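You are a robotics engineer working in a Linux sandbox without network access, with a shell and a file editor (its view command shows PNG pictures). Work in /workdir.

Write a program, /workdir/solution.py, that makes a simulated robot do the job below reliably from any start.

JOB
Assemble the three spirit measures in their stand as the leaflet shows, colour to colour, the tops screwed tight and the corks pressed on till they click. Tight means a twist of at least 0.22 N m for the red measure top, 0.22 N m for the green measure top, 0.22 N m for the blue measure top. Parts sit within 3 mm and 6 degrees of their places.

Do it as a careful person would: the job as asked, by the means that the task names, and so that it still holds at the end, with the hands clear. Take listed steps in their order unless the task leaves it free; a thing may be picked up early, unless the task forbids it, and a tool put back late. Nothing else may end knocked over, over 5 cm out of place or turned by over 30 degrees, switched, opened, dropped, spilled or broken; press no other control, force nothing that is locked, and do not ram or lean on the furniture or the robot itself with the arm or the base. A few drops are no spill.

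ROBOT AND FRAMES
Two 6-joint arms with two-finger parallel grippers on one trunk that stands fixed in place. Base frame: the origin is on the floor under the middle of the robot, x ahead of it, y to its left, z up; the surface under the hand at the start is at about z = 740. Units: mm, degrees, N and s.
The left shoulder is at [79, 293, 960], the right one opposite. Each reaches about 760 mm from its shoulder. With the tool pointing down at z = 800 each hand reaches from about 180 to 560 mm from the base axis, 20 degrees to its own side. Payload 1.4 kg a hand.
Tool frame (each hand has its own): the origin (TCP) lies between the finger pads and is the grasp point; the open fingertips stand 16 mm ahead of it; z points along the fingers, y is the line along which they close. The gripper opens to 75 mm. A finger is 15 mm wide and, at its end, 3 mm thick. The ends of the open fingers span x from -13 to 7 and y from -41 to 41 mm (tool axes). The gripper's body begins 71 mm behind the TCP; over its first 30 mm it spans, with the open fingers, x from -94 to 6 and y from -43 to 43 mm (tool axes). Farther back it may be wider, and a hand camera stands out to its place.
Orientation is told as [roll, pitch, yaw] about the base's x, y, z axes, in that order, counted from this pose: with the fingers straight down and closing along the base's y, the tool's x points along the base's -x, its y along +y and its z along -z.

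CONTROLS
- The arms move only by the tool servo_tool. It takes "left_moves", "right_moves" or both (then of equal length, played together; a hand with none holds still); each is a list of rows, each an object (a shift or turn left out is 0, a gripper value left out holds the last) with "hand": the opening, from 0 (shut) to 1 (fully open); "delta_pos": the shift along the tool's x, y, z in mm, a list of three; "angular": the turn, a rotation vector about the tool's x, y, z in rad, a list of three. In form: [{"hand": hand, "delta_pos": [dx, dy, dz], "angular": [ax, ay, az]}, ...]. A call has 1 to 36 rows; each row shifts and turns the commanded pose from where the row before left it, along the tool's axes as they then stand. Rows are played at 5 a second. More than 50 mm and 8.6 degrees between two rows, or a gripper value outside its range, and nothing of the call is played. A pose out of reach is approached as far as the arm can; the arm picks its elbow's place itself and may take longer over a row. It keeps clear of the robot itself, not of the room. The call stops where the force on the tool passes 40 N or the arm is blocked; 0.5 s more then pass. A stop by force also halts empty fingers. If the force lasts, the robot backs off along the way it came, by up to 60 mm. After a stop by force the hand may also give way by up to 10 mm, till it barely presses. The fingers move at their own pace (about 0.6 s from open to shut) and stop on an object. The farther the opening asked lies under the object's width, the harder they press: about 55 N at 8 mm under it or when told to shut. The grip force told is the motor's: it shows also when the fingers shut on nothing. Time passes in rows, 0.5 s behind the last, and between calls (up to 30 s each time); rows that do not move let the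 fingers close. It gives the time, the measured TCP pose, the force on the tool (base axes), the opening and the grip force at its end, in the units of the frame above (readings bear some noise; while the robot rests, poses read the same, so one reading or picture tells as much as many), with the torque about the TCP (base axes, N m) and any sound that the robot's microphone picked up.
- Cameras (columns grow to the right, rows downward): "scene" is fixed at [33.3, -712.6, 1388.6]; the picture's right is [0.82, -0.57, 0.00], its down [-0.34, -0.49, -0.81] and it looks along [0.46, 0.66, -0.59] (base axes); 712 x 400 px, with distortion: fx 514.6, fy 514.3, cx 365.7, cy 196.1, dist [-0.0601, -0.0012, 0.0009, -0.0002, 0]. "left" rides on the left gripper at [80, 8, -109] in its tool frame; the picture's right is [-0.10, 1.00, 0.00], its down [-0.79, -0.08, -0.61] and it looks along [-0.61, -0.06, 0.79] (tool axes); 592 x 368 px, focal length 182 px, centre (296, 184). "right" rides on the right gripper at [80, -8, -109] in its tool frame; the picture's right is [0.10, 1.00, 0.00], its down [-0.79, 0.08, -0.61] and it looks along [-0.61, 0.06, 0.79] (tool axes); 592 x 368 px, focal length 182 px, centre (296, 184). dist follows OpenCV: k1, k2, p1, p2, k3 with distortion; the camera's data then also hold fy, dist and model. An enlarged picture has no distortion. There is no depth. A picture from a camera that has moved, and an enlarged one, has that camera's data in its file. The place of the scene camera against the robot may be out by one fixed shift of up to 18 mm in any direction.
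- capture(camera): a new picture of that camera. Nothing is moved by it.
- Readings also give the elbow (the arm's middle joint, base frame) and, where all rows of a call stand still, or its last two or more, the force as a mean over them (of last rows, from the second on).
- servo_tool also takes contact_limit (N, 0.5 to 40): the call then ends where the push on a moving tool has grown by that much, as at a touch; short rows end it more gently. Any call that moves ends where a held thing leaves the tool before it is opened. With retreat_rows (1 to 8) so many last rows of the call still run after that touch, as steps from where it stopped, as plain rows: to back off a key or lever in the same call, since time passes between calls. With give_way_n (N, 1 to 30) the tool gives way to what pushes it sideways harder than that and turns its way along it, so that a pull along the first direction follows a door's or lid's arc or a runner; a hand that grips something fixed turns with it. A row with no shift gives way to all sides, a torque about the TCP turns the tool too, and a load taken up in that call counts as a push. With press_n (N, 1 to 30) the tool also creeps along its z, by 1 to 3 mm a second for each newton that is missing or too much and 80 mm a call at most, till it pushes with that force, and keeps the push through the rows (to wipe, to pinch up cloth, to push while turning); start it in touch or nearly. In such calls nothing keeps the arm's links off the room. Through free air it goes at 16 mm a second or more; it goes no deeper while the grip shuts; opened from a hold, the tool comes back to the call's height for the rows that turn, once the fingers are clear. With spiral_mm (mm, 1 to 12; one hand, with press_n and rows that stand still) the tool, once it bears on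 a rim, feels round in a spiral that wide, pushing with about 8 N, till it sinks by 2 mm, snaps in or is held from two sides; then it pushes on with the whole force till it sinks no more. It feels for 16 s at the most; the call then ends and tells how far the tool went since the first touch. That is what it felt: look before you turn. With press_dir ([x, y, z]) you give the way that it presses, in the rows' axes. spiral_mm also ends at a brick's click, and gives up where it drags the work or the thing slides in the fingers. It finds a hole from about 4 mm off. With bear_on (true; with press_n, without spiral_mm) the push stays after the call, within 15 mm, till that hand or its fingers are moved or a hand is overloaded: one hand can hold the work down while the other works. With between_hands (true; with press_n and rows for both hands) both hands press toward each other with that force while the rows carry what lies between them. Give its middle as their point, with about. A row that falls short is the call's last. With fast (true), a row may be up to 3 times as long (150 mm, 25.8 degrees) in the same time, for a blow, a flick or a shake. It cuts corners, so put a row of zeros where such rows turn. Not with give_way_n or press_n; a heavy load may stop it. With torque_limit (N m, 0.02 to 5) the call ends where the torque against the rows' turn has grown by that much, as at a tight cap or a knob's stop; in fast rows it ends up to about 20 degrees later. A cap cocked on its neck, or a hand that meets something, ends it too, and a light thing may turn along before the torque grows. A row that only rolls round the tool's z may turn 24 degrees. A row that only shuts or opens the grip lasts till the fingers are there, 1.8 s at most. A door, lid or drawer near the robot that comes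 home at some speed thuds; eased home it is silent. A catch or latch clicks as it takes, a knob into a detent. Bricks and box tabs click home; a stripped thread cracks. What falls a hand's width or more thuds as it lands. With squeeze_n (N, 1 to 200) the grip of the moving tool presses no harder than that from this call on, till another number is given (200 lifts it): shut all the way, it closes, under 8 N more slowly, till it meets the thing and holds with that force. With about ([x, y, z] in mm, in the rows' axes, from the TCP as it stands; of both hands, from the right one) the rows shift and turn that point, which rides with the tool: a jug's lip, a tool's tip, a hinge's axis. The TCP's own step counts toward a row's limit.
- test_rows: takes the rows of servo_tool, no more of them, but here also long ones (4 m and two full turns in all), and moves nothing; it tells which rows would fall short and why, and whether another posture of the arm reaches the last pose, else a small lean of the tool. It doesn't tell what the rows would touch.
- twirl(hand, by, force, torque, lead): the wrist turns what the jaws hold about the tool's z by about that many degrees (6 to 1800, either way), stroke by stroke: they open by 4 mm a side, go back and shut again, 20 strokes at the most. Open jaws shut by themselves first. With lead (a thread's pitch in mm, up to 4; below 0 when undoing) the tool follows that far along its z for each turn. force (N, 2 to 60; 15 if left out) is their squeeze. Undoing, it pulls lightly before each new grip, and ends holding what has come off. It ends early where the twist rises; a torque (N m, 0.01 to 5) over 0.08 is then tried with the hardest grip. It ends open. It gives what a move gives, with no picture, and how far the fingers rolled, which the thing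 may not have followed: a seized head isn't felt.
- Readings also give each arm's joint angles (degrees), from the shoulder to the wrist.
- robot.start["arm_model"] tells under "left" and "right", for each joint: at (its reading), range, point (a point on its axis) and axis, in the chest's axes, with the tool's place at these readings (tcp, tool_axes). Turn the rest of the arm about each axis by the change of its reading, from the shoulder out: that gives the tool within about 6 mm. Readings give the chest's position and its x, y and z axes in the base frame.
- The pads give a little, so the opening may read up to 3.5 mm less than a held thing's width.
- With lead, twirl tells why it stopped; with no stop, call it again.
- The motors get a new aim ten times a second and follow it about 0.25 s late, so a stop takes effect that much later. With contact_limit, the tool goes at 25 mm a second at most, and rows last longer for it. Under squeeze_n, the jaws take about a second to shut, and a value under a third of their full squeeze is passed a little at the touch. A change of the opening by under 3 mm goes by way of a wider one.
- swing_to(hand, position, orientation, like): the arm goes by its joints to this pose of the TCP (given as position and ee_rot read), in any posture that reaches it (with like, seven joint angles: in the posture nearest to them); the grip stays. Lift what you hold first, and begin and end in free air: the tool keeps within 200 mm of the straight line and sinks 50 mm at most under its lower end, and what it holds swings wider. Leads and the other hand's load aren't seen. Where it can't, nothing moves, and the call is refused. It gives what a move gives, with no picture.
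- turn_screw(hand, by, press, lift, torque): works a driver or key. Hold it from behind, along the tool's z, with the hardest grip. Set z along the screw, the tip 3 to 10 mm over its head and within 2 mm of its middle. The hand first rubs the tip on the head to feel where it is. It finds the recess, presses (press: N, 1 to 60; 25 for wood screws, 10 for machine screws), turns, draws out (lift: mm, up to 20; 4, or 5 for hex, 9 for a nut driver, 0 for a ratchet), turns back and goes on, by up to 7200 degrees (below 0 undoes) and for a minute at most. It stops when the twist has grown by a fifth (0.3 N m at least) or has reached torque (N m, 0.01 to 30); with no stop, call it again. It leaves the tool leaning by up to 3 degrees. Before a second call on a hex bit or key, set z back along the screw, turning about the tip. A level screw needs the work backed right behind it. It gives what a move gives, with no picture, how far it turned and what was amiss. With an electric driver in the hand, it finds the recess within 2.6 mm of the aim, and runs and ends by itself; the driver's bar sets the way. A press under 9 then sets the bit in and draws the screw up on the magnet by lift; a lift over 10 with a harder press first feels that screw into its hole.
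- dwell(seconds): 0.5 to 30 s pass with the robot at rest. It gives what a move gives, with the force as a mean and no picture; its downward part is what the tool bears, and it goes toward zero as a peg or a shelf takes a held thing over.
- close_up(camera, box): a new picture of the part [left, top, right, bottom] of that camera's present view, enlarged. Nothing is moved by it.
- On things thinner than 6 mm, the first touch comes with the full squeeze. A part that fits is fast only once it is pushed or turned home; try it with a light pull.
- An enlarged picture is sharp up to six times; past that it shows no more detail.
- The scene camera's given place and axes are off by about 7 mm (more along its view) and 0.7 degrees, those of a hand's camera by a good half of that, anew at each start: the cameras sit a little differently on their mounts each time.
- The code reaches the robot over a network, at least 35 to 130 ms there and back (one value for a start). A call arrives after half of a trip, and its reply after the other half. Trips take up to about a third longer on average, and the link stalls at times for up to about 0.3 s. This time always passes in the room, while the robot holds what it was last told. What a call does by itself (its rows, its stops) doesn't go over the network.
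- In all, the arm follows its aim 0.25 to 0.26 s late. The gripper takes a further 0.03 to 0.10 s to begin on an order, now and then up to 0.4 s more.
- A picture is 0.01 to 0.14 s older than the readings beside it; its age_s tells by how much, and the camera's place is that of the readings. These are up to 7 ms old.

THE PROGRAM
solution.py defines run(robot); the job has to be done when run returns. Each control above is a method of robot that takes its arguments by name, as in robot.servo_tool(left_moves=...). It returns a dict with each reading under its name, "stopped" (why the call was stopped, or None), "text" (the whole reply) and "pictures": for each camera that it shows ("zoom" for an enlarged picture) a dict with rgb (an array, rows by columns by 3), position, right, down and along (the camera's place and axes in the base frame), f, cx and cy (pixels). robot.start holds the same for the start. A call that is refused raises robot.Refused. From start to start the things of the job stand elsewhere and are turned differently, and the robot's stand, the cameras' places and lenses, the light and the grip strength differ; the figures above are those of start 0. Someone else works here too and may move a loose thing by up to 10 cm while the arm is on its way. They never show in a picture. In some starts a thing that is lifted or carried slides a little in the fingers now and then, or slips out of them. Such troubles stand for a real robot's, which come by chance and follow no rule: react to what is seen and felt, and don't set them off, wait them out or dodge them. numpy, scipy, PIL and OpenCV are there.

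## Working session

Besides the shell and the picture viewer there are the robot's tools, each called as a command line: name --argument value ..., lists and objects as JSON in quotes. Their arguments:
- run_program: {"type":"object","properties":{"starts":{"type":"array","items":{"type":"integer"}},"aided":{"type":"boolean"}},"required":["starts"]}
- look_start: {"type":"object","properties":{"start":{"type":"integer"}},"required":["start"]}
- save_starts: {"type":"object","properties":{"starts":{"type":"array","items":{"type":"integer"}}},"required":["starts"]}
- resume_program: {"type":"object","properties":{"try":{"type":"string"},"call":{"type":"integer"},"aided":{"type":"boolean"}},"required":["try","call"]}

Start 0 reads:
clock: 0.0
left_position: [356.5, 175.0, 958.8]
left_ee_rot: [0.4, -0.7, -0.7]
left_contact_force: [-0.3, 0.3, -0.7]
left_wrist_torque: [0.02, -0.02, 0.02]
left_finger_gap: 75.1
left_grasp_force: 0.0
left_joint angles: [20.6, 19.6, 0.0, 86.2, 73.7, 90.6, 19.9]
left_elbow: [162.0, 261.9, 1209.0]
right_position: [353.1, -172.7, 957.9]
right_ee_rot: [0.7, 0.2, 0.7]
right_contact_force: [0.0, -0.4, 0.4]
right_wrist_torque: [0.0, 0.02, -0.01]
right_finger_gap: 75.1
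right_grasp_force: 0.0
right_joint angles: [20.4, 19.5, 0.0, 86.7, 73.7, 89.3, 19.8]
right_elbow: [161.2, -262.0, 1209.0]
chest position: [-0.1, -0.0, 960.0]
chest axes: [[1.0, 0.0, 0.0], [0.0, 1.0, 0.0], [0.0, 0.0, 1.0]]
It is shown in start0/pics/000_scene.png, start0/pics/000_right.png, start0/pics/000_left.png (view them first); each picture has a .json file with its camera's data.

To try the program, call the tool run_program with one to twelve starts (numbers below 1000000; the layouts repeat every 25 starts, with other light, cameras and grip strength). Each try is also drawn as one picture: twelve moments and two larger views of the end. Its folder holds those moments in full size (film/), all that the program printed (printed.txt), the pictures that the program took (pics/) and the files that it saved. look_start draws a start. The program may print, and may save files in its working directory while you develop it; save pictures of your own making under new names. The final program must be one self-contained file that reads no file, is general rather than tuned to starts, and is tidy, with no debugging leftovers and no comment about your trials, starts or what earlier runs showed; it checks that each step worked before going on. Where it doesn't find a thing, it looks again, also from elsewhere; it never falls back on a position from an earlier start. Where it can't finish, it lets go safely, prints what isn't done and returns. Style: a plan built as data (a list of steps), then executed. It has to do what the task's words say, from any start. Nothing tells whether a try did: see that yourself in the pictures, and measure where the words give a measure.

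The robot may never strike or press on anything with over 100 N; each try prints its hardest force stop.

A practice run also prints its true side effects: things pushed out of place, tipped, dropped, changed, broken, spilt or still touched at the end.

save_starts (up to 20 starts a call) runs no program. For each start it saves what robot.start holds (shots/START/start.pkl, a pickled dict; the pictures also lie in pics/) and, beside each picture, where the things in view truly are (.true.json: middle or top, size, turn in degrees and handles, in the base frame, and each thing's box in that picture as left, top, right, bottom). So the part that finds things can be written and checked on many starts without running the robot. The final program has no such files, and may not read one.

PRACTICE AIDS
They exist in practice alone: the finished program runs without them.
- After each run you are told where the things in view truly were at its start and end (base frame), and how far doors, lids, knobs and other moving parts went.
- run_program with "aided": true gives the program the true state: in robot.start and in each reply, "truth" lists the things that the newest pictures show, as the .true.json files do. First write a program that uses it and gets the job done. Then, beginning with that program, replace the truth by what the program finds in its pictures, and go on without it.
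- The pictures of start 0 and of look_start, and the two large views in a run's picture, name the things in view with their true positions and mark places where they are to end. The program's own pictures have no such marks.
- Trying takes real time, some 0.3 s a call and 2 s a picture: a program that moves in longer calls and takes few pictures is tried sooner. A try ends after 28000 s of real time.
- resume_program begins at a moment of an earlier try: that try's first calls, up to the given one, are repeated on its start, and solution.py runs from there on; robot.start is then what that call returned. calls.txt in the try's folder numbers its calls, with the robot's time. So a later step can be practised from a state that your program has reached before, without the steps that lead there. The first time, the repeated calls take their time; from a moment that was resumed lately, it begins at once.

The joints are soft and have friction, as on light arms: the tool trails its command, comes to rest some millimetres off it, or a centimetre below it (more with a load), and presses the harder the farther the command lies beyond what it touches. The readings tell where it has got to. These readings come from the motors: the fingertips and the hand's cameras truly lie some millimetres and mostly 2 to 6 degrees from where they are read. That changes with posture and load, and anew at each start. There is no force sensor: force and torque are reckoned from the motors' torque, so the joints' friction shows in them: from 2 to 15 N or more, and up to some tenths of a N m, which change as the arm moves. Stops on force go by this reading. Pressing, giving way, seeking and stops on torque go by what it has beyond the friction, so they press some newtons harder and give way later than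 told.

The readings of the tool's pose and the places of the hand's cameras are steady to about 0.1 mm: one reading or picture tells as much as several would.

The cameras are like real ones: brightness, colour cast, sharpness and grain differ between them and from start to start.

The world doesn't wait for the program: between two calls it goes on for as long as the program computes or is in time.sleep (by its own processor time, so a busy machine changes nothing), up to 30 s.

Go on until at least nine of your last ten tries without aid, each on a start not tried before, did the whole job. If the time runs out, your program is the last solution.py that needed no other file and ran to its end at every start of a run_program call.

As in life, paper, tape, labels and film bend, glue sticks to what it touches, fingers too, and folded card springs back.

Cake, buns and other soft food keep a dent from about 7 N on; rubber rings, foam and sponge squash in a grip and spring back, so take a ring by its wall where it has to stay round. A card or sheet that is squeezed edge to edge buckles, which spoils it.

```bash
cd /workdir; ls -laR . | head -50; nproc; free -g; python3 -c "import numpy, scipy, cv2, PIL; print(numpy.__version__, scipy.__version__, cv2.__version__, PIL.__version__)"; cat start0/pics/*.json
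```

```text
.:
total 16
drwxr-xr-x  4 agent agent 4096 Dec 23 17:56 .
drwxr-xr-x 22 root  root  4096 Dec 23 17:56 ..
drwxr-xr-x  2 agent agent 4096 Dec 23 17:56 pics
drwxr-xr-x  3 agent agent 4096 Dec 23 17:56 start0

./pics:
total 8
drwxr-xr-x 2 agent agent 4096 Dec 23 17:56 .
drwxr-xr-x 4 agent agent 4096 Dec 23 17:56 ..

./start0:
total 12
drwxr-xr-x 3 agent agent 4096 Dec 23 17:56 .
drwxr-xr-x 4 agent agent 4096 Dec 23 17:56 ..
drwxr-xr-x 2 agent agent 4096 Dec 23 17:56 pics

./start0/pics:
total 988
drwxr-xr-x 2 agent agent   4096 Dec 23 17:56 .
drwxr-xr-x 3 agent agent   4096 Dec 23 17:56 ..
-rw-r--r-- 1 agent agent    197 Jan  1  1970 000_left.json
-rw-r--r-- 1 agent agent 314938 Jan  1  1970 000_left.png
-rw-r--r-- 1 agent agent    194 Jan  1  1970 000_right.json
-rw-r--r-- 1 agent agent 249680 Jan  1  1970 000_right.png
-rw-r--r-- 1 agent agent    274 Jan  1  1970 000_scene.json
-rw-r--r-- 1 agent agent 422862 Jan  1  1970 000_scene.png
2
               total        used        free      shared  buff/cache   available
Mem:               3           0           3           0           0           3
Swap:              0           0           0
2.3.5 1.16.1 4.12.0 12.3.0
{"position": [275.1, 183.2, 1067.4], "right": [0.1084, 0.9941, 0.0076], "down": [0.7788, -0.0897, 0.6209], "along": [0.6179, -0.0613, -0.7839], "f": 181.5, "cx": 296.0, "cy": 184.0, "age_s": 0.033}{"position": [273.5, -183.3, 1067.7], "right": [-0.1091, 0.994, 0.012], "down": [0.7884, 0.0792, 0.6101], "along": [0.6054, 0.076, -0.7923], "f": 181.5, "cx": 296.0, "cy": 184.0, "age_s": 0.052}{"position": [33.3, -712.6, 1388.6], "right": [0.8241, -0.5665, 0.0], "down": [-0.3355, -0.488, -0.8058], "along": [0.4564, 0.664, -0.5922], "f": 514.6, "cx": 365.7, "cy": 196.1, "fy": 514.3, "dist": [-0.0601, -0.0012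, 0.0009, -0.0002, 0], "model": "radial", "age_s": 0.109}
```

View /workdir/start0/pics/000_scene.png

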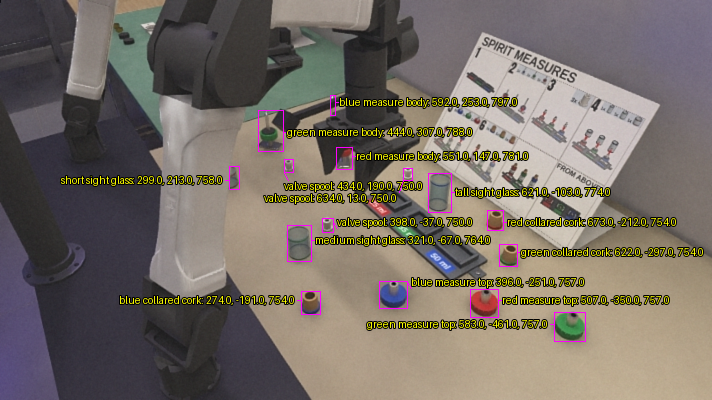

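View /workdir/start0/pics/000_right.png

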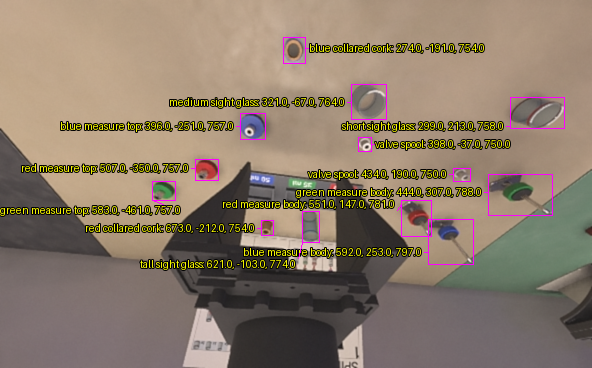

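View /workdir/start0/pics/000_left.png

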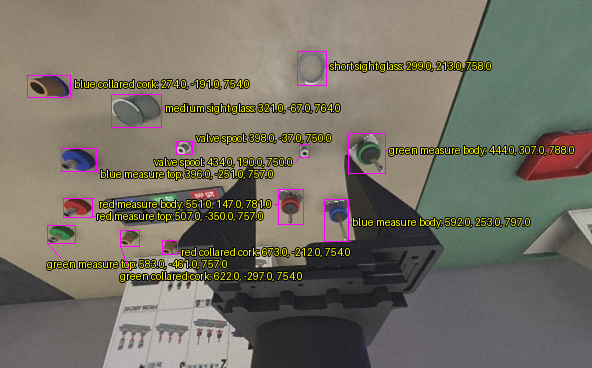

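save_starts --starts '[0,1,2,3,4,5,6,7,8,9,10,11,12,13,14,15,16,17,18,19]'

```text
shots/0: start.pkl, pics/000_scene.true.json, pics/000_right.true.json, pics/000_left.true.json
shots/1: start.pkl, pics/000_scene.true.json, pics/000_right.true.json, pics/000_left.true.json
shots/2: start.pkl, pics/000_scene.true.json, pics/000_right.true.json, pics/000_left.true.json
shots/3: start.pkl, pics/000_scene.true.json, pics/000_right.true.json, pics/000_left.true.json
shots/4: start.pkl, pics/000_scene.true.json, pics/000_right.true.json, pics/000_left.true.json
shots/5: start.pkl, pics/000_scene.true.json, pics/000_right.true.json, pics/000_left.true.json
shots/6: start.pkl, pics/000_scene.true.json, pics/000_right.true.json, pics/000_left.true.json
shots/7: start.pkl, pics/000_scene.true.json, pics/000_right.true.json, pics/000_left.true.json
shots/8: start.pkl, pics/000_scene.true.json, pics/000_right.true.json, pics/000_left.true.json
shots/9: start.pkl, pics/000_scene.true.json, pics/000_right.true.json, pics/000_left.true.json
shots/10: start.pkl, pics/000_scene.true.json, pics/000_right.true.json, pics/000_left.true.json
shots/11: start.pkl, pics/000_scene.true.json, pics/000_right.true.json, pics/000_left.true.json
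shots/12: start.pkl, pics/000_scene.true.json, pics/000_right.true.json, pics/000_left.true.json
shots/13: start.pkl, pics/000_scene.true.json, pics/000_right.true.json, pics/000_left.true.json
shots/14: start.pkl, pics/000_scene.true.json, pics/000_right.true.json, pics/000_left.true.json
shots/15: start.pkl, pics/000_scene.true.json, pics/000_right.true.json, pics/000_left.true.json
shots/16: start.pkl, pics/000_scene.true.json, pics/000_right.true.json, pics/000_left.true.json
shots/17: start.pkl, pics/000_scene.true.json, pics/000_right.true.json, pics/000_left.true.json
shots/18: start.pkl, pics/000_scene.true.json, pics/000_right.true.json, pics/000_left.true.json
shots/19: start.pkl, pics/000_scene.true.json, pics/000_right.true.json, pics/000_left.true.json
```

```bash
cd /workdir; cat > solution.py <<'EOF'
import numpy as np
def run(robot):
    for k,v in robot.start.items():
        if k!='pictures': print(k, v)
    print([m for m in dir(robot)])
    for box in ([430,20,670,250],[460,30,570,130],[540,60,670,170],[430,100,550,200],[520,140,640,250],[350,180,500,290]):
        r=robot.close_up(camera='scene', box=box)
        print(r['text'])
        print({k:(v if k!='rgb' else v.shape) for k,v in r['pictures']['zoom'].items()})
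EOF
```

```text
(no output)
```

run_program --starts '[0]' --aided true

```text
start 0: the program ran to its end; ended at 1 s after 6 calls; force stops 0; side effects: none; picture: runs/002_start0/film.png
truly, at the start (base frame, mm): red measure body middle [551.0, 147.0, 781.0], turned 62.0 degrees; valve spool middle [398.0, -37.0, 750.0], turned -161.0 degrees; short sight glass middle [299.0, 213.0, 758.0], turned 167.0 degrees; green measure body middle [444.0, 307.0, 788.0], turned 127.0 degrees; valve spool middle [434.0, 190.0, 750.0], turned 124.0 degrees; medium sight glass middle [321.0, -67.0, 764.0], turned -39.0 degrees; blue measure body middle [592.0, 253.0, 797.0], turned -84.0 degrees; valve spool middle [634.0, 13.0, 750.0], turned -103.0 degrees; tall sight glass middle [621.0, -103.0, 774.0], turned 26.0 degrees; red measure top middle [507.0, -350.0, 757.0], turned 80.0 degrees; red collared cork middle [673.0, -212.0, 754.0], turned 45.0 degrees; green measure top middle [583.0, -461.0, 757.0], turned 41.0 degrees; green collared cork middle [622.0, -297.0, 754.0], turned 148.0 degrees; blue measure top middle [396.0, -251.0, 757.0], turned -26.0 degrees; blue collared cork middle [274.0, -191.0, 754.0], turned -133.0 degrees
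truly, at the end (base frame, mm): red measure body middle [551.0, 147.0, 781.0], turned 62.0 degrees; valve spool middle [398.0, -37.0, 750.0], turned -161.0 degrees; short sight glass middle [299.0, 213.0, 758.0], turned 167.0 degrees; green measure body middle [444.0, 307.0, 788.0], turned 127.0 degrees; valve spool middle [434.0, 190.0, 750.0], turned 124.0 degrees; medium sight glass middle [321.0, -67.0, 764.0], turned -39.0 degrees; blue measure body middle [592.0, 253.0, 797.0], turned -84.0 degrees; valve spool middle [634.0, 13.0, 750.0], turned -103.0 degrees; tall sight glass middle [621.0, -103.0, 774.0], turned 26.0 degrees; red measure top middle [507.0, -350.0, 757.0], turned 80.0 degrees; red collared cork middle [673.0, -212.0, 754.0], turned 45.0 degrees; green measure top middle [583.0, -461.0, 757.0], turned 41.0 degrees; green collared cork middle [622.0, -297.0, 754.0], turned 148.0 degrees; blue measure top middle [396.0, -251.0, 757.0], turned -26.0 degrees; blue collared cork middle [274.0, -191.0, 754.0], turned -133.0 degrees
014], [-0.0032, 0.0125, -0.9999]], 'slides': [False, False, False, False, False, False, False], 'tcp': [353.2, -172.7, -2.1], 'tool_axes': [[-0.9999, -0.0115, 0.003], [-0.0114, 0.9999, 0.0126], [-0.0032, 0.0125, -0.9999]]}}
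['Refused', '__class__', '__delattr__', '__dict__', '__dir__', '__doc__', '__eq__', '__firstlineno__', '__format__', '__ge__', '__getattr__', '__getattribute__', '__getstate__', '__gt__', '__hash__', '__init__', '__init_subclass__', '__le__', '__lt__', '__module__', '__ne__', '__new__', '__reduce__', '__reduce_ex__', '__repr__', '__setattr__', '__sizeof__', '__static_attributes__', '__str__', '__subclasshook__', '__weakref__', '_answer', '_n', 'start']
1.68 times; it has an f, cx and cy of its own
{'position': array([  33.3, -712.6, 1388.6]), 'right': array([ 0.8241, -0.5665,  0.    ]), 'down': array([-0.3355, -0.488 , -0.8058]), 'along': array([ 0.4564,  0.664 , -0.5922]), 'f': 863.1, 'cx': 70.7, 'cy': 305.3, 'age_s': 0.056, 'rgb': (398, 712, 3)}
3.87 times; it has an f, cx and cy of its own
{'position': array([  33.3, -712.6, 1388.6]), 'right': array([ 0.8241, -0.5665,  0.    ]), 'down': array([-0.3355, -0.488 , -0.8058]), 'along': array([ 0.4564,  0.664 , -0.5922]), 'f': 1989.1, 'cx': -228.9, 'cy': 654.2, 'age_s': 0.079, 'rgb': (398, 712, 3)}
3.49 times; it has an f, cx and cy of its own
{'position': array([  33.3, -712.6, 1388.6]), 'right': array([ 0.8241, -0.5665,  0.    ]), 'down': array([-0.3355, -0.488 , -0.8058]), 'along': array([ 0.4564,  0.664 , -0.5922]), 'f': 1796.7, 'cx': -497.2, 'cy': 489.6, 'age_s': 0.112, 'rgb': (398, 712, 3)}
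3.93 times; it has an f, cx and cy of its own
{'position': array([  33.3, -712.6, 1388.6]), 'right': array([ 0.8241, -0.5665,  0.    ]), 'down': array([-0.3355, -0.488 , -0.8058]), 'along': array([ 0.4564,  0.664 , -0.5922]), 'f': 2022.9, 'cx': -136.9, 'cy': 382.4, 'age_s': 0.079, 'rgb': (398, 712, 3)}
3.55 times; it has an f, cx and cy of its own
{'position': array([  33.3, -712.6, 1388.6]), 'right': array([ 0.8241, -0.5665,  0.    ]), 'down': array([-0.3355, -0.488 , -0.8058]), 'along': array([ 0.4564,  0.664 , -0.5922]), 'f': 1824.3, 'cx': -414.8, 'cy': 203.2, 'age_s': 0.112, 'rgb': (398, 712, 3)}
3.59 times; it has an f, cx and cy of its own
{'position': array([  33.3, -712.6, 1388.6]), 'right': array([ 0.8241, -0.5665,  0.    ]), 'down': array([-0.3355, -0.488 , -0.8058]), 'along': array([ 0.4564,  0.664 , -0.5922]), 'f': 1849.8, 'cx': 141.4, 'cy': 58.1, 'age_s': 0.078, 'rgb': (398, 712, 3)}
```

```bash
cd /workdir; ls -R runs; cat runs/002_start0/printed.txt; cat runs/002_start0/calls.txt; cat shots/0/pics/000_scene.true.json; ls shots/0 shots/0/pics
```

```text
runs:
002_start0

runs/002_start0:
calls.txt
film
film.png
pics
printed.txt
solution.py

runs/002_start0/film:
00_0s.png
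01_0s.png
02_0s.png
03_0s.png
04_0s.png
05_0s.png
06_1s.png
07_1s.png
08_1s.png
09_1s.png
10_1s.png
11_1s.png

runs/002_start0/pics:
000_left.json
000_left.png
000_right.json
000_right.png
000_scene.json
000_scene.png
001_zoom.json
001_zoom.png
002_zoom.json
002_zoom.png
003_zoom.json
003_zoom.png
004_zoom.json
004_zoom.png
005_zoom.json
005_zoom.png
006_zoom.json
006_zoom.png
stopped None
text clock: 0.0
left_position: [356.5, 175.0, 958.8]
left_ee_rot: [0.4, -0.7, -0.7]
left_contact_force: [-0.3, 0.3, -0.7]
left_wrist_torque: [0.02, -0.02, 0.02]
left_finger_gap: 75.1
left_grasp_force: 0.0
left_joint angles: [20.6, 19.6, 0.0, 86.2, 73.7, 90.6, 19.9]
left_elbow: [162.0, 261.9, 1209.0]
right_position: [353.1, -172.7, 957.9]
right_ee_rot: [0.7, 0.2, 0.7]
right_contact_force: [0.0, -0.4, 0.4]
right_wrist_torque: [0.0, 0.02, -0.01]
right_finger_gap: 75.1
right_grasp_force: 0.0
right_joint angles: [20.4, 19.5, 0.0, 86.7, 73.7, 89.3, 19.8]
right_elbow: [161.2, -262.0, 1209.0]
chest position: [-0.1, -0.0, 960.0]
chest axes: [[1.0, 0.0, 0.0], [0.0, 1.0, 0.0], [0.0, 0.0, 1.0]]
clock 0.0
left_position [356.5, 175.0, 958.8]
left_ee_rot [0.4, -0.7, -0.7]
left_contact_force [-0.3, 0.3, -0.7]
left_wrist_torque [0.02, -0.02, 0.02]
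left_finger_gap 75.1
left_grasp_force 0.0
left_joint angles [20.6, 19.6, 0.0, 86.2, 73.7, 90.6, 19.9]
left_elbow [162.0, 261.9, 1209.0]
right_position [353.1, -172.7, 957.9]
right_ee_rot [0.7, 0.2, 0.7]
right_contact_force [0.0, -0.4, 0.4]
right_wrist_torque [0.0, 0.02, -0.01]
right_finger_gap 75.1
right_grasp_force 0.0
right_joint angles [20.4, 19.5, 0.0, 86.7, 73.7, 89.3, 19.8]
right_elbow [161.2, -262.0, 1209.0]
chest position [-0.1, -0.0, 960.0]
chest axes [[1.0, 0.0, 0.0], [0.0, 1.0, 0.0], [0.0, 0.0, 1.0]]
truth [{'name': 'red measure body', 'centre': [551.0, 147.0, 781.0], 'size': [56.0, 42.0, 83.0], 'yaw': 62.0, 'tilt': 0, 'foot_top_z': [740.0, 823.0]}, {'name': 'valve spool', 'centre': [398.0, -37.0, 750.0], 'size': [21.0, 21.0, 21.0], 'yaw': -161.0, 'tilt': 0, 'foot_top_z': [740.0, 761.0]}, {'name': 'short sight glass', 'centre': [299.0, 213.0, 758.0], 'size': [40.0, 40.0, 36.0], 'yaw': 167.0, 'tilt': 0, 'foot_top_z': [740.0, 776.0]}, {'name': 'green measure body', 'centre': [444.0, 307.0, 788.0], 'size': [56.0, 42.0, 96.0], 'yaw': 127.0, 'tilt': 0, 'foot_top_z': [740.0, 836.0]}, {'name': 'valve spool', 'centre': [434.0, 190.0, 750.0], 'size': [21.0, 21.0, 21.0], 'yaw': 124.0, 'tilt': 0, 'foot_top_z': [740.0, 761.0]}, {'name': 'medium sight glass', 'centre': [321.0, -67.0, 764.0], 'size': [40.0, 40.0, 49.0], 'yaw': -39.0, 'tilt': 0, 'foot_top_z': [740.0, 789.0]}, {'name': 'blue measure body', 'centre': [592.0, 253.0, 797.0], 'size': [56.0, 42.0, 115.0], 'yaw': -84.0, 'tilt': 0, 'foot_top_z': [740.0, 855.0]}, {'name': 'valve spool', 'centre': [634.0, 13.0, 750.0], 'size': [21.0, 21.0, 21.0], 'yaw': -103.0, 'tilt': 0, 'foot_top_z': [740.0, 761.0]}, {'name': 'tall sight glass', 'centre': [621.0, -103.0, 774.0], 'size': [40.0, 40.0, 68.0], 'yaw': 26.0, 'tilt': 0, 'foot_top_z':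 [740.0, 808.0]}, {'name': 'red measure top', 'centre': [507.0, -350.0, 757.0], 'size': [43.0, 43.0, 34.0], 'yaw': 80.0, 'tilt': 0, 'foot_top_z': [740.0, 774.0]}, {'name': 'red collared cork', 'centre': [673.0, -212.0, 754.0], 'size': [31.0, 31.0, 28.0], 'yaw': 45.0, 'tilt': 0, 'foot_top_z': [740.0, 768.0]}, {'name': 'green measure top', 'centre': [583.0, -461.0, 757.0], 'size': [43.0, 43.0, 34.0], 'yaw': 41.0, 'tilt': 0, 'foot_top_z': [740.0, 774.0]}, {'name': 'green collared cork', 'centre': [622.0, -297.0, 754.0], 'size': [31.0, 31.0, 28.0], 'yaw': 148.0, 'tilt': 0, 'foot_top_z': [740.0, 768.0]}, {'name': 'blue measure top', 'centre': [396.0, -251.0, 757.0], 'size': [43.0, 43.0, 34.0], 'yaw': -26.0, 'tilt': 0, 'foot_top_z': [740.0, 774.0]}, {'name': 'blue collared cork', 'centre': [274.0, -191.0, 754.0], 'size': [31.0, 31.0, 28.0], 'yaw': -133.0, 'tilt': 0, 'foot_top_z': [740.0, 768.0]}]
arm_model {'left': {'at': [20.55, 19.61, 0.0, 86.2, 73.65, 90.65, 19.88], 'range': [[-148.0, 173.0], [-88.0, 118.0], [0.0, 0.0], [2.0, 175.0], [-88.0, 88.0], [2.0, 178.0], [-118.0, 118.0]], 'point': [[60.0, 300.0, -40.9], [78.7, 293.0, 0.0], [78.7, 293.0, 0.0], [161.7, 261.8, 248.7], [397.7, 173.4, 239.6], [435.4, 159.3, 166.0], [398.8, 173.4, 130.3]], 'axis': [[0.0, 0.0, -1.0], [0.3511, 0.9364, 0.0], [0.0, 0.0, 0.0], [0.3511, 0.9364, 0.0], [0.3511, 0.9364, 0.0], [0.9363, -0.351, 0.0092], [-0.0126, -0.0074, 0.9999]], 'slides': [False, False, False, False, False, False, False], 'tcp': [356.5, 174.9, -1.2], 'tool_axes': [[-0.9999, 0.0116, -0.0125], [0.0115, 0.9999, 0.0075], [0.0126, 0.0074, -0.9999]]}, 'right': {'at': [20.43, 19.52, 0.0, 86.67, 73.72, 89.26, 19.77], 'range': [[-148.0, 173.0], [-88.0, 118.0], [0.0, 0.0], [2.0, 175.0], [-88.0, 88.0], [2.0, 178.0], [-118.0, 118.0]], 'point':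 [[60.0, -300.0, -40.9], [78.7, -293.0, 0.0], [78.7, -293.0, 0.0], [161.4, -262.2, 248.8], [397.6, -174.2, 238.1], [434.7, -160.4, 164.2], [397.6, -173.8, 128.8]], 'axis': [[0.0, 0.0, 1.0], [-0.349, 0.9371, 0.0], [0.0, 0.0, 0.0], [-0.349, 0.9371, 0.0], [-0.349, 0.9371, 0.0], [-0.9371, -0.349, -0.0014], [-0.0032, 0.0125, -0.9999]], 'slides': [False, False, False, False, False, False, False], 'tcp': [353.2, -172.7, -2.1], 'tool_axes': [[-0.9999, -0.0115, 0.003], [-0.0114, 0.9999, 0.0126], [-0.0032, 0.0125, -0.9999]]}}
['Refused', '__class__', '__delattr__', '__dict__', '__dir__', '__doc__', '__eq__', '__firstlineno__', '__format__', '__ge__', '__getattr__', '__getattribute__', '__getstate__', '__gt__', '__hash__', '__init__', '__init_subclass__', '__le__', '__lt__', '__module__', '__ne__', '__new__', '__reduce__', '__reduce_ex__', '__repr__', '__setattr__', '__sizeof__', '__static_attributes__', '__str__', '__subclasshook__', '__weakref__', '_answer', '_n', 'start']
1.68 times; it has an f, cx and cy of its own
{'position': array([  33.3, -712.6, 1388.6]), 'right': array([ 0.8241, -0.5665,  0.    ]), 'down': array([-0.3355, -0.488 , -0.8058]), 'along': array([ 0.4564,  0.664 , -0.5922]), 'f': 863.1, 'cx': 70.7, 'cy': 305.3, 'age_s': 0.056, 'rgb': (398, 712, 3)}
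3.87 times; it has an f, cx and cy of its own
{'position': array([  33.3, -712.6, 1388.6]), 'right': array([ 0.8241, -0.5665,  0.    ]), 'down': array([-0.3355, -0.488 , -0.8058]), 'along': array([ 0.4564,  0.664 , -0.5922]), 'f': 1989.1, 'cx': -228.9, 'cy': 654.2, 'age_s': 0.079, 'rgb': (398, 712, 3)}
3.49 times; it has an f, cx and cy of its own
{'position': array([  33.3, -712.6, 1388.6]), 'right': array([ 0.8241, -0.5665,  0.    ]), 'down': array([-0.3355, -0.488 , -0.8058]), 'along': array([ 0.4564,  0.664 , -0.5922]), 'f': 1796.7, 'cx': -497.2, 'cy': 489.6, 'age_s': 0.112, 'rgb': (398, 712, 3)}
3.93 times; it has an f, cx and cy of its own
{'position': array([  33.3, -712.6, 1388.6]), 'right': array([ 0.8241, -0.5665,  0.    ]), 'down': array([-0.3355, -0.488 , -0.8058]), 'along': array([ 0.4564,  0.664 , -0.5922]), 'f': 2022.9, 'cx': -136.9, 'cy': 382.4, 'age_s': 0.079, 'rgb': (398, 712, 3)}
3.55 times; it has an f, cx and cy of its own
{'position': array([  33.3, -712.6, 1388.6]), 'right': array([ 0.8241, -0.5665,  0.    ]), 'down': array([-0.3355, -0.488 , -0.8058]), 'along': array([ 0.4564,  0.664 , -0.5922]), 'f': 1824.3, 'cx': -414.8, 'cy': 203.2, 'age_s': 0.112, 'rgb': (398, 712, 3)}
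3.59 times; it has an f, cx and cy of its own
{'position': array([  33.3, -712.6, 1388.6]), 'right': array([ 0.8241, -0.5665,  0.    ]), 'down': array([-0.3355, -0.488 , -0.8058]), 'along': array([ 0.4564,  0.664 , -0.5922]), 'f': 1849.8, 'cx': 141.4, 'cy': 58.1, 'age_s': 0.078, 'rgb': (398, 712, 3)}
1 0.1 s close_up
2 0.2 s close_up
3 0.3 s close_up
4 0.4 s close_up
5 0.5 s close_up
6 0.6 s close_up
{"time_s": 0.0, "things": [{"name": "red measure body", "centre": [551.0, 147.0, 781.0], "size": [56.0, 42.0, 83.0], "yaw": 62.0, "tilt": 0, "foot_top_z": [740.0, 823.0], "box": [336, 147, 352, 169]}, {"name": "valve spool", "centre": [398.0, -37.0, 750.0], "size": [21.0, 21.0, 21.0], "yaw": -161.0, "tilt": 0, "foot_top_z": [740.0, 761.0], "box": [322, 218, 333, 232]}, {"name": "short sight glass", "centre": [299.0, 213.0, 758.0], "size": [40.0, 40.0, 36.0], "yaw": 167.0, "tilt": 0, "foot_top_z": [740.0, 776.0], "box": [229, 166, 239, 189]}, {"name": "green measure body", "centre": [444.0, 307.0, 788.0], "size": [56.0, 42.0, 96.0], "yaw": 127.0, "tilt": 0, "foot_top_z": [740.0, 836.0], "box": [258, 110, 283, 151]}, {"name": "valve spool", "centre": [434.0, 190.0, 750.0], "size": [21.0, 21.0, 21.0], "yaw": 124.0, "tilt": 0, "foot_top_z": [740.0, 761.0], "box": [284, 159, 293, 172]}, {"name": "medium sight glass", "centre": [321.0, -67.0, 764.0], "size": [40.0, 40.0, 49.0], "yaw": -39.0, "tilt": 0, "foot_top_z": [740.0, 789.0], "box": [287, 225, 311, 261]}, {"name": "blue measure body", "centre": [592.0, 253.0, 797.0], "size": [56.0, 42.0, 115.0], "yaw": -84.0, "tilt": 0, "foot_top_z": [740.0, 855.0], "box": [330, 95, 335, 115]}, {"name": "valve spool", "centre": [634.0, 13.0, 750.0], "size": [21.0, 21.0, 21.0], "yaw": -103.0, "tilt": 0, "foot_top_z": [740.0, 761.0], "box": [403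, 168, 412, 180]}, {"name": "tall sight glass", "centre": [621.0, -103.0, 774.0], "size": [40.0, 40.0, 68.0], "yaw": 26.0, "tilt": 0, "foot_top_z": [740.0, 808.0], "box": [428, 173, 451, 212]}, {"name": "red measure top", "centre": [507.0, -350.0, 757.0], "size": [43.0, 43.0, 34.0], "yaw": 80.0, "tilt": 0, "foot_top_z": [740.0, 774.0], "box": [470, 289, 498, 317]}, {"name": "red collared cork", "centre": [673.0, -212.0, 754.0], "size": [31.0, 31.0, 28.0], "yaw": 45.0, "tilt": 0, "foot_top_z": [740.0, 768.0], "box": [487, 210, 503, 230]}, {"name": "green measure top", "centre": [583.0, -461.0, 757.0], "size": [43.0, 43.0, 34.0], "yaw": 41.0, "tilt": 0, "foot_top_z": [740.0, 774.0], "box": [554, 312, 585, 341]}, {"name": "green collared cork", "centre": [622.0, -297.0, 754.0], "size": [31.0, 31.0, 28.0], "yaw": 148.0, "tilt": 0, "foot_top_z": [740.0, 768.0], "box": [499, 244, 517, 266]}, {"name": "blue measure top", "centre": [396.0, -251.0, 757.0], "size": [43.0, 43.0, 34.0], "yaw": -26.0, "tilt": 0, "foot_top_z": [740.0, 774.0], "box": [379, 281, 407, 308]}, {"name": "blue collared cork", "centre": [274.0, -191.0, 754.0], "size": [31.0, 31.0, 28.0], "yaw": -133.0, "tilt": 0, "foot_top_z": [740.0, 768.0], "box": [301, 291, 320, 314]}]}shots/0:
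pics
start.pkl

shots/0/pics:
000_left.json
000_left.png
000_left.true.json
000_right.json
000_right.png
000_right.true.json
000_scene.json
000_scene.png
000_scene.true.json
```

View /workdir/runs/002_start0/pics/001_zoom.png

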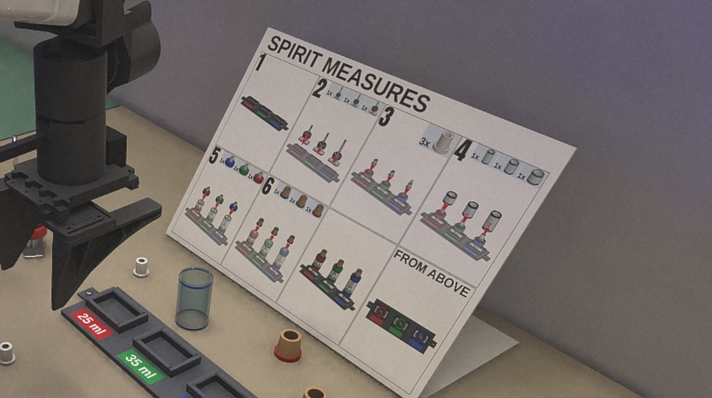

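View /workdir/runs/002_start0/pics/002_zoom.png

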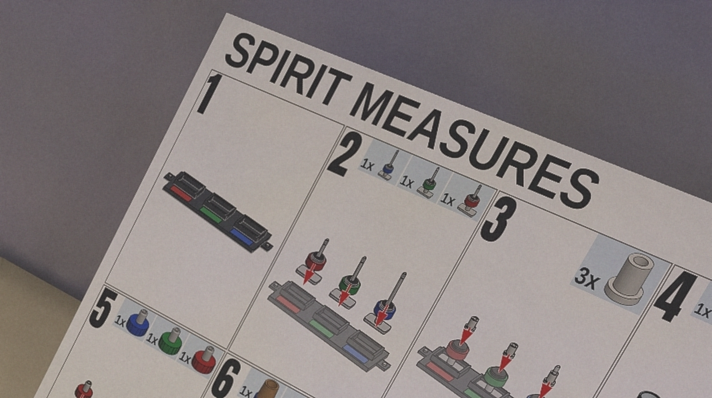

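View /workdir/runs/002_start0/pics/003_zoom.png

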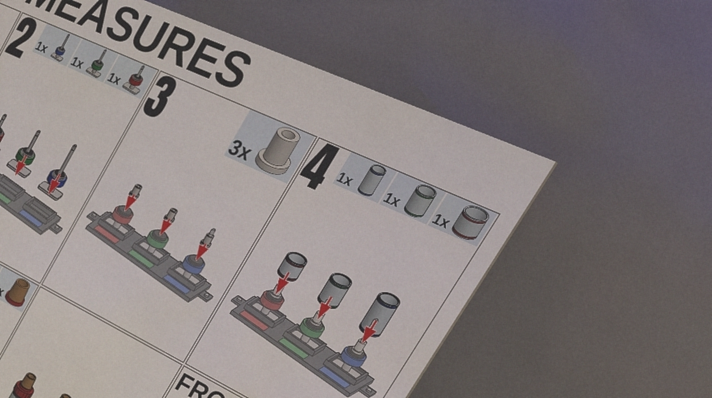

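View /workdir/runs/002_start0/pics/004_zoom.png

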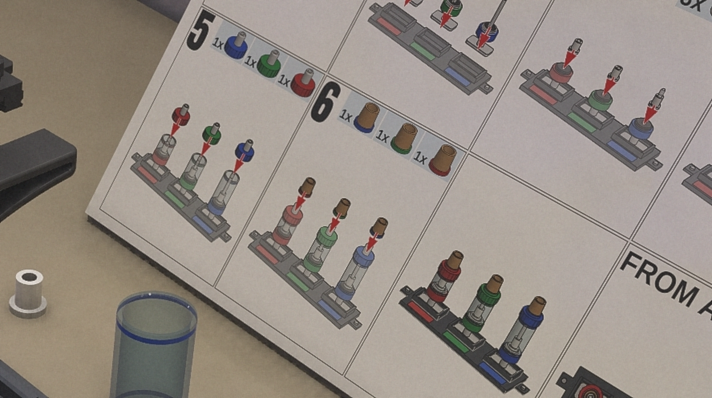

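View /workdir/runs/002_start0/pics/005_zoom.png

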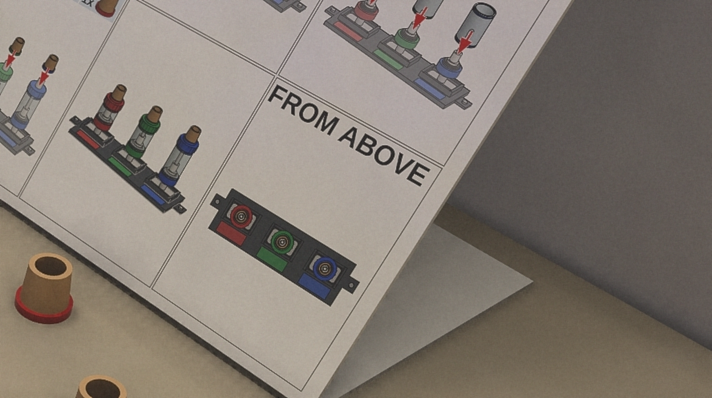

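View /workdir/runs/002_start0/pics/006_zoom.png

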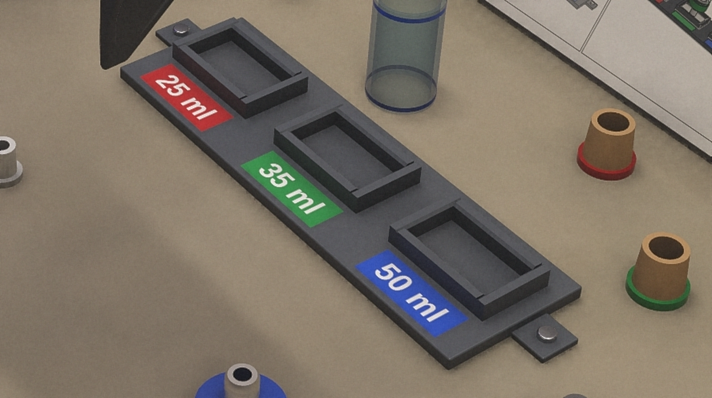

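View /workdir/runs/002_start0/film.png

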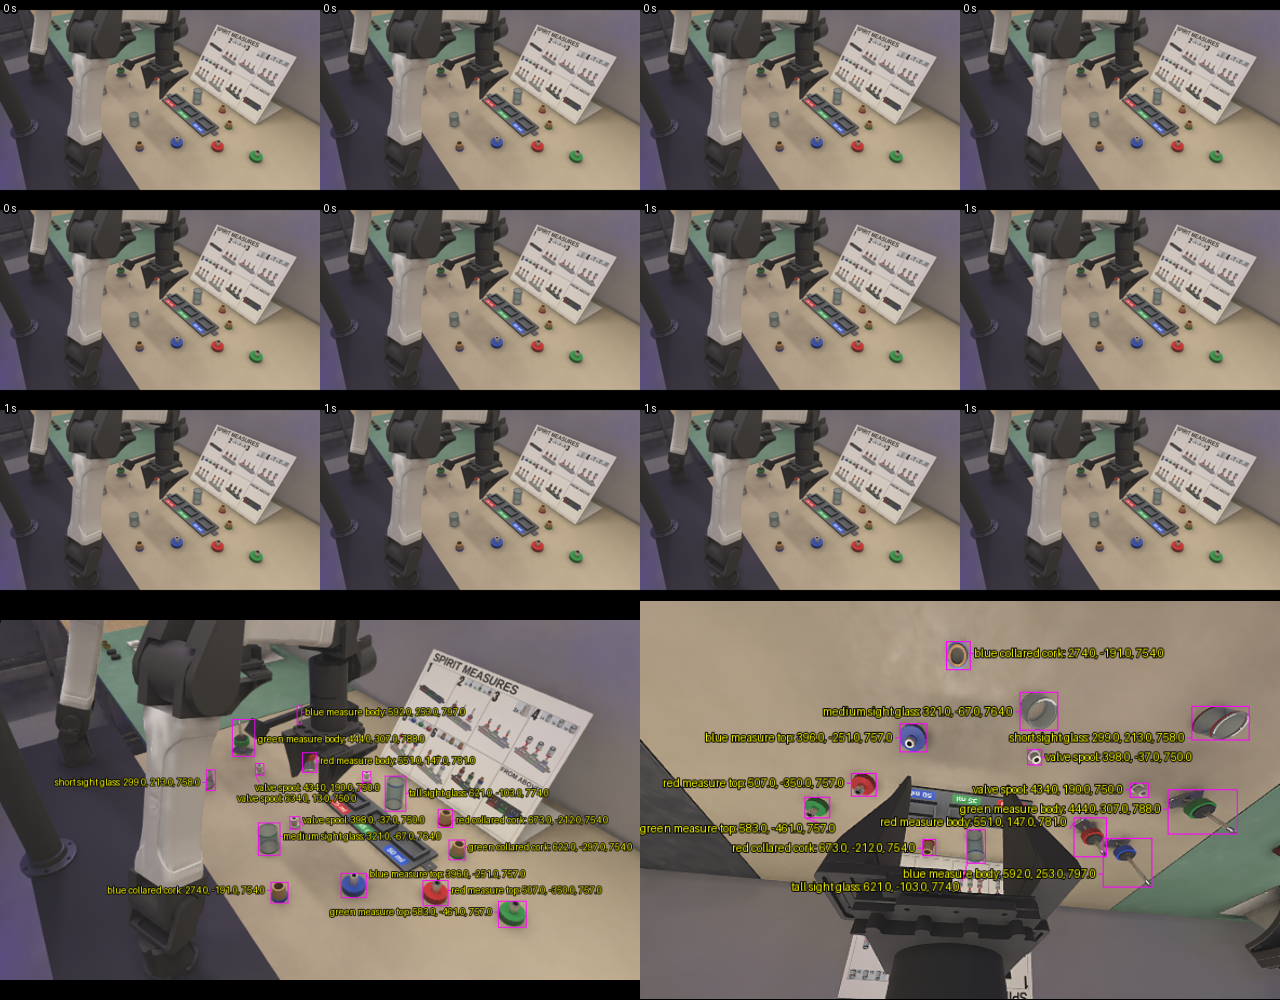

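```bash
cd /workdir; cat > lay.py <<'EOF'
import pickle, json, numpy as np, cv2
ims=[]
for s in range(20):
    d=pickle.load(open(f'shots/{s}/start.pkl','rb'))
    T={}
    for c in ('scene','left','right'):
        for t in json.load(open(f'shots/{s}/pics/000_{c}.true.json'))['things']:
            T[(t['name'],tuple(t['centre']))]=t
    print(s, len(T), d['pictures']['scene']['position'], d['left_position'], d['chest position'])
    print('   ', '; '.join(f"{k[0].replace('measure ','').replace('sight ','').replace('collared ','').replace('valve ','')} {k[1][0]:.0f},{k[1][1]:.0f}" + (f" z{t['foot_top_z'][0]:.0f}" if t['foot_top_z'][0]!=740 else '')+ (f" tilt{t['tilt']}" if t['tilt'] else '') for k,t in sorted(T.items())))
    ims.append(d['pictures']['scene']['rgb'])
g=np.vstack([np.hstack(ims[i:i+2]) for i in range(0,6,2)])
cv2.imwrite('pics/lay0.png',g[:,:,::-1])
g=np.vstack([np.hstack(ims[i:i+2]) for i in range(6,12,2)])
cv2.imwrite('pics/lay1.png',g[:,:,::-1])
EOF
python3 lay.py
```

```text
0 15 [  33.3 -712.6 1388.6] [356.5, 175.0, 958.8] [-0.1, -0.0, 960.0]
    blue cork 274,-191; blue body 592,253; blue top 396,-251; green cork 622,-297; green body 444,307; green top 583,-461; medium glass 321,-67; red cork 673,-212; red body 551,147; red top 507,-350; short glass 299,213; tall glass 621,-103; spool 398,-37; spool 434,190; spool 634,13
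1 15 [ 255.6 -725.  1514.4] [258.2, 93.9, 1020.1] [-0.1, -0.1, 960.1]
    blue cork 636,-133; blue body 341,75; blue top 556,-354; green cork 423,-397; green body 415,277; green top 478,-285; medium glass 370,-225; red cork 645,-435; red body 436,82; red top 398,-315; short glass 606,101; tall glass 773,243; spool 433,-92; spool 614,18; spool 643,-363
2 15 [ -32.1  947.9 1748.1] [307.6, 128.0, 958.0] [-0.0, 0.1, 959.9]
    blue cork 625,-128; blue body 307,181; blue top 429,-151; green cork 425,-290; green body 467,220; green top 567,-274; medium glass 349,-15; red cork 424,52; red body 649,62; red top 700,-357; short glass 620,190; tall glass 387,389; spool 395,138; spool 441,302; spool 661,373
3 16 [ 196.6  -48.9 1885. ] [286.7, 423.4, 989.7] [0.1, 0.0, 960.1]
    blue cork 633,-157; blue body 687,173; blue top 591,-603; green cork 437,-491; green body 496,250; green top 627,-328; medium glass 480,349; red cork 632,-435; red body 444,65; red top 505,-437; scrap tray 510,715; short glass 275,171; tall glass 440,-161; spool 379,123; spool 509,-374; spool 620,-5
4 15 [ -128.7 -1187.9  2043.9] [285.1, 174.2, 1011.8] [0.0, 0.1, 960.1]
    blue cork 355,-217; blue body 400,239; blue top 601,-446; green cork 364,-114; green body 483,394; green top 444,-521; medium glass 301,-99; red cork 737,-369; red body 627,93; red top 501,-331; short glass 615,223; tall glass 460,152; spool 471,46; spool 628,-87; spool 669,-15
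5 16 [ 261.2 -669.2 1577.3] [277.8, 573.0, 959.5] [0.0, 0.1, 959.9]
    blue cork 516,-171; blue body 444,202; blue top 753,-220; green cork 364,13; green body 619,384; green top 637,53; medium glass 646,280; pink pane 424,-728; red cork 490,-260; red body 503,406; red top 521,-469; short glass 560,564; tall glass 544,259; spool 404,115; spool 656,-131; spool 669,192
6 15 [ 100.9  534.7 1742.1] [268.6, 459.7, 977.4] [-0.1, -0.0, 959.8]
    blue cork 349,-62; blue body 303,132; blue top 787,-454; green cork 548,-285; green body 481,400; green top 431,-167; medium glass 434,42; red cork 358,-420; red body 703,183; red top 456,-466; short glass 558,249; tall glass 409,168; spool 311,-116; spool 340,-8; spool 410,265
7 16 [ -111.3 -1002.7  1612. ] [270.8, 450.2, 953.9] [-0.0, -0.1, 959.9]
    blue cork 603,-22; blue body 580,166; blue top 460,-266; green cork 614,-142; green body 761,261; green top 544,-337; medium glass 383,-71; red cork 386,-233; red body 398,134; red top 482,-525; scrap tray 510,765; short glass 459,-48; tall glass 568,293; spool 446,-167; spool 503,194; spool 667,-216
8 16 [ 138.1  828.9 1424.4] [288.4, 270.9, 977.6] [0.2, -0.3, 960.1]
    blue cork 460,-266; blue body 487,319; blue top 449,-72; green cork 384,-190; green body 320,464; green top 484,-367; medium glass 413,400; pink pane 424,-728; red cork 424,134; red body 697,389; red top 613,-188; short glass 473,217; tall glass 325,129; spool 394,339; spool 447,25; spool 652,69
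9 16 [  81.8 -850.4 1067.7] [322.5, 525.1, 959.5] [-0.0, 0.1, 960.1]
    blue cork 541,-279; blue body 432,-8; blue top 631,-98; green cork 421,-245; green body 555,417; green top 250,-312; medium glass 431,344; pink pane 424,-778; red cork 382,-153; red body 472,236; red top 661,-382; short glass 457,495; tall glass 571,216; spool 333,-233; spool 392,136; spool 617,93
10 15 [-134.8 1241.2 1695.2] [310.8, 124.6, 957.3] [-0.0, -0.1, 959.7]
    blue cork 656,-151; blue body 448,309; blue top 646,-80; green cork 341,-182; green body 397,167; green top 421,-412; medium glass 438,-37; red cork 466,-140; red body 671,274; red top 614,-337; short glass 259,-38; tall glass 649,78; spool 382,31; spool 452,-220; spool 459,-273
11 15 [  91.7  -22.2 1932.6] [354.2, 173.5, 957.6] [-0.1, -0.1, 960.0]
    blue cork 707,-512; blue body 465,68; blue top 417,-157; green cork 508,-222; green body 437,229; green top 688,-112; medium glass 680,-34; red cork 396,-279; red body 604,421; red top 263,-190; short glass 467,380; tall glass 659,186; spool 460,-329; spool 510,-426; spool 548,73
12 16 [ 290.8  759.1 1574.4] [284.9, 177.4, 1007.8] [-0.1, -0.0, 959.9]
    blue cork 346,-339; blue body 548,307; blue top 668,-313; green cork 748,-410; green body 446,369; green top 383,23; medium glass 281,174; pink pane 424,-728; red cork 428,-118; red body 536,465; red top 507,-325; short glass 659,162; tall glass 374,291; spool 493,231; spool 541,-204; spool 619,-179
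13 16 [ 166.  -271.5 1866.8] [293.3, 411.9, 956.0] [0.0, 0.1, 960.1]
    blue cork 394,-507; blue body 286,-59; blue top 692,-471; green cork 609,-383; green body 380,322; green top 394,-363; medium glass 399,105; red cork 647,-52; red body 445,-189; red top 646,-224; scrap tray 510,715; short glass 451,-43; tall glass 539,267; spool 367,-202; spool 453,-343; spool 504,97
14 15 [ 363.1  648.2 1483.5] [302.8, 142.1, 957.7] [0.0, 0.1, 960.1]
    blue cork 454,-360; blue body 369,29; blue top 645,-9; green cork 597,-378; green body 577,319; green top 382,-116; medium glass 632,170; red cork 629,-125; red body 484,318; red top 372,-425; short glass 283,134; tall glass 565,224; spool 245,285; spool 400,-275; spool 451,-57
15 15 [ 198.8 -128.9 1887.2] [285.1, 428.2, 984.6] [0.0, -0.3, 960.0]
    blue cork 468,-330; blue body 364,31; blue top 540,-450; green cork 704,-448; green body 546,322; green top 400,-92; medium glass 624,60; red cork 569,-345; red body 276,259; red top 538,-540; short glass 449,5; tall glass 405,160; spool 468,217; spool 519,-297; spool 634,-49
16 16 [ -579.4 -1102.2  1784.8] [274.7, 571.9, 958.2] [-0.1, -0.1, 960.1]
    blue cork 475,105; blue body 401,310; blue top 664,4; green cork 376,-446; green body 498,404; green top 321,-76; medium glass 640,126; red cork 447,-213; red body 475,521; red top 244,-281; scrap tray 510,865; short glass 599,247; tall glass 338,167; spool 424,199; spool 470,167; spool 564,334
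17 16 [  32.7  761.5 1408.9] [318.1, 237.2, 1027.1] [0.1, 0.1, 960.2]
    blue cork 538,-325; blue body 574,227; blue top 398,-187; green cork 437,-56; green body 527,364; green top 246,-147; medium glass 342,71; pink pane 424,-778; red cork 361,-439; red body 391,487; red top 588,-398; short glass 588,448; tall glass 431,239; spool 420,-106; spool 452,-286; spool 490,222
18 15 [ 271.4  857.7 1056.9] [302.7, 142.7, 958.4] [0.1, -0.0, 960.1]
    blue cork 431,-399; blue body 652,57; blue top 437,-182; green cork 499,-312; green body 542,412; green top 627,-354; medium glass 433,46; red cork 665,-138; red body 558,138; red top 550,-436; short glass 501,244; tall glass 361,-89; spool 315,115; spool 460,106; spool 467,-68
19 16 [ 273.9 -810.1 1550.8] [294.3, 408.3, 990.0] [0.0, 0.2, 960.0]
    blue cork 627,-262; blue body 436,-115; blue top 481,-586; green cork 240,-306; green body 437,21; green top 407,-365; medium glass 370,190; red cork 325,-82; red body 706,215; red top 640,-425; scrap tray 510,715; short glass 458,111; tall glass 497,231; spool 286,0; spool 572,87; spool 648,-212
```

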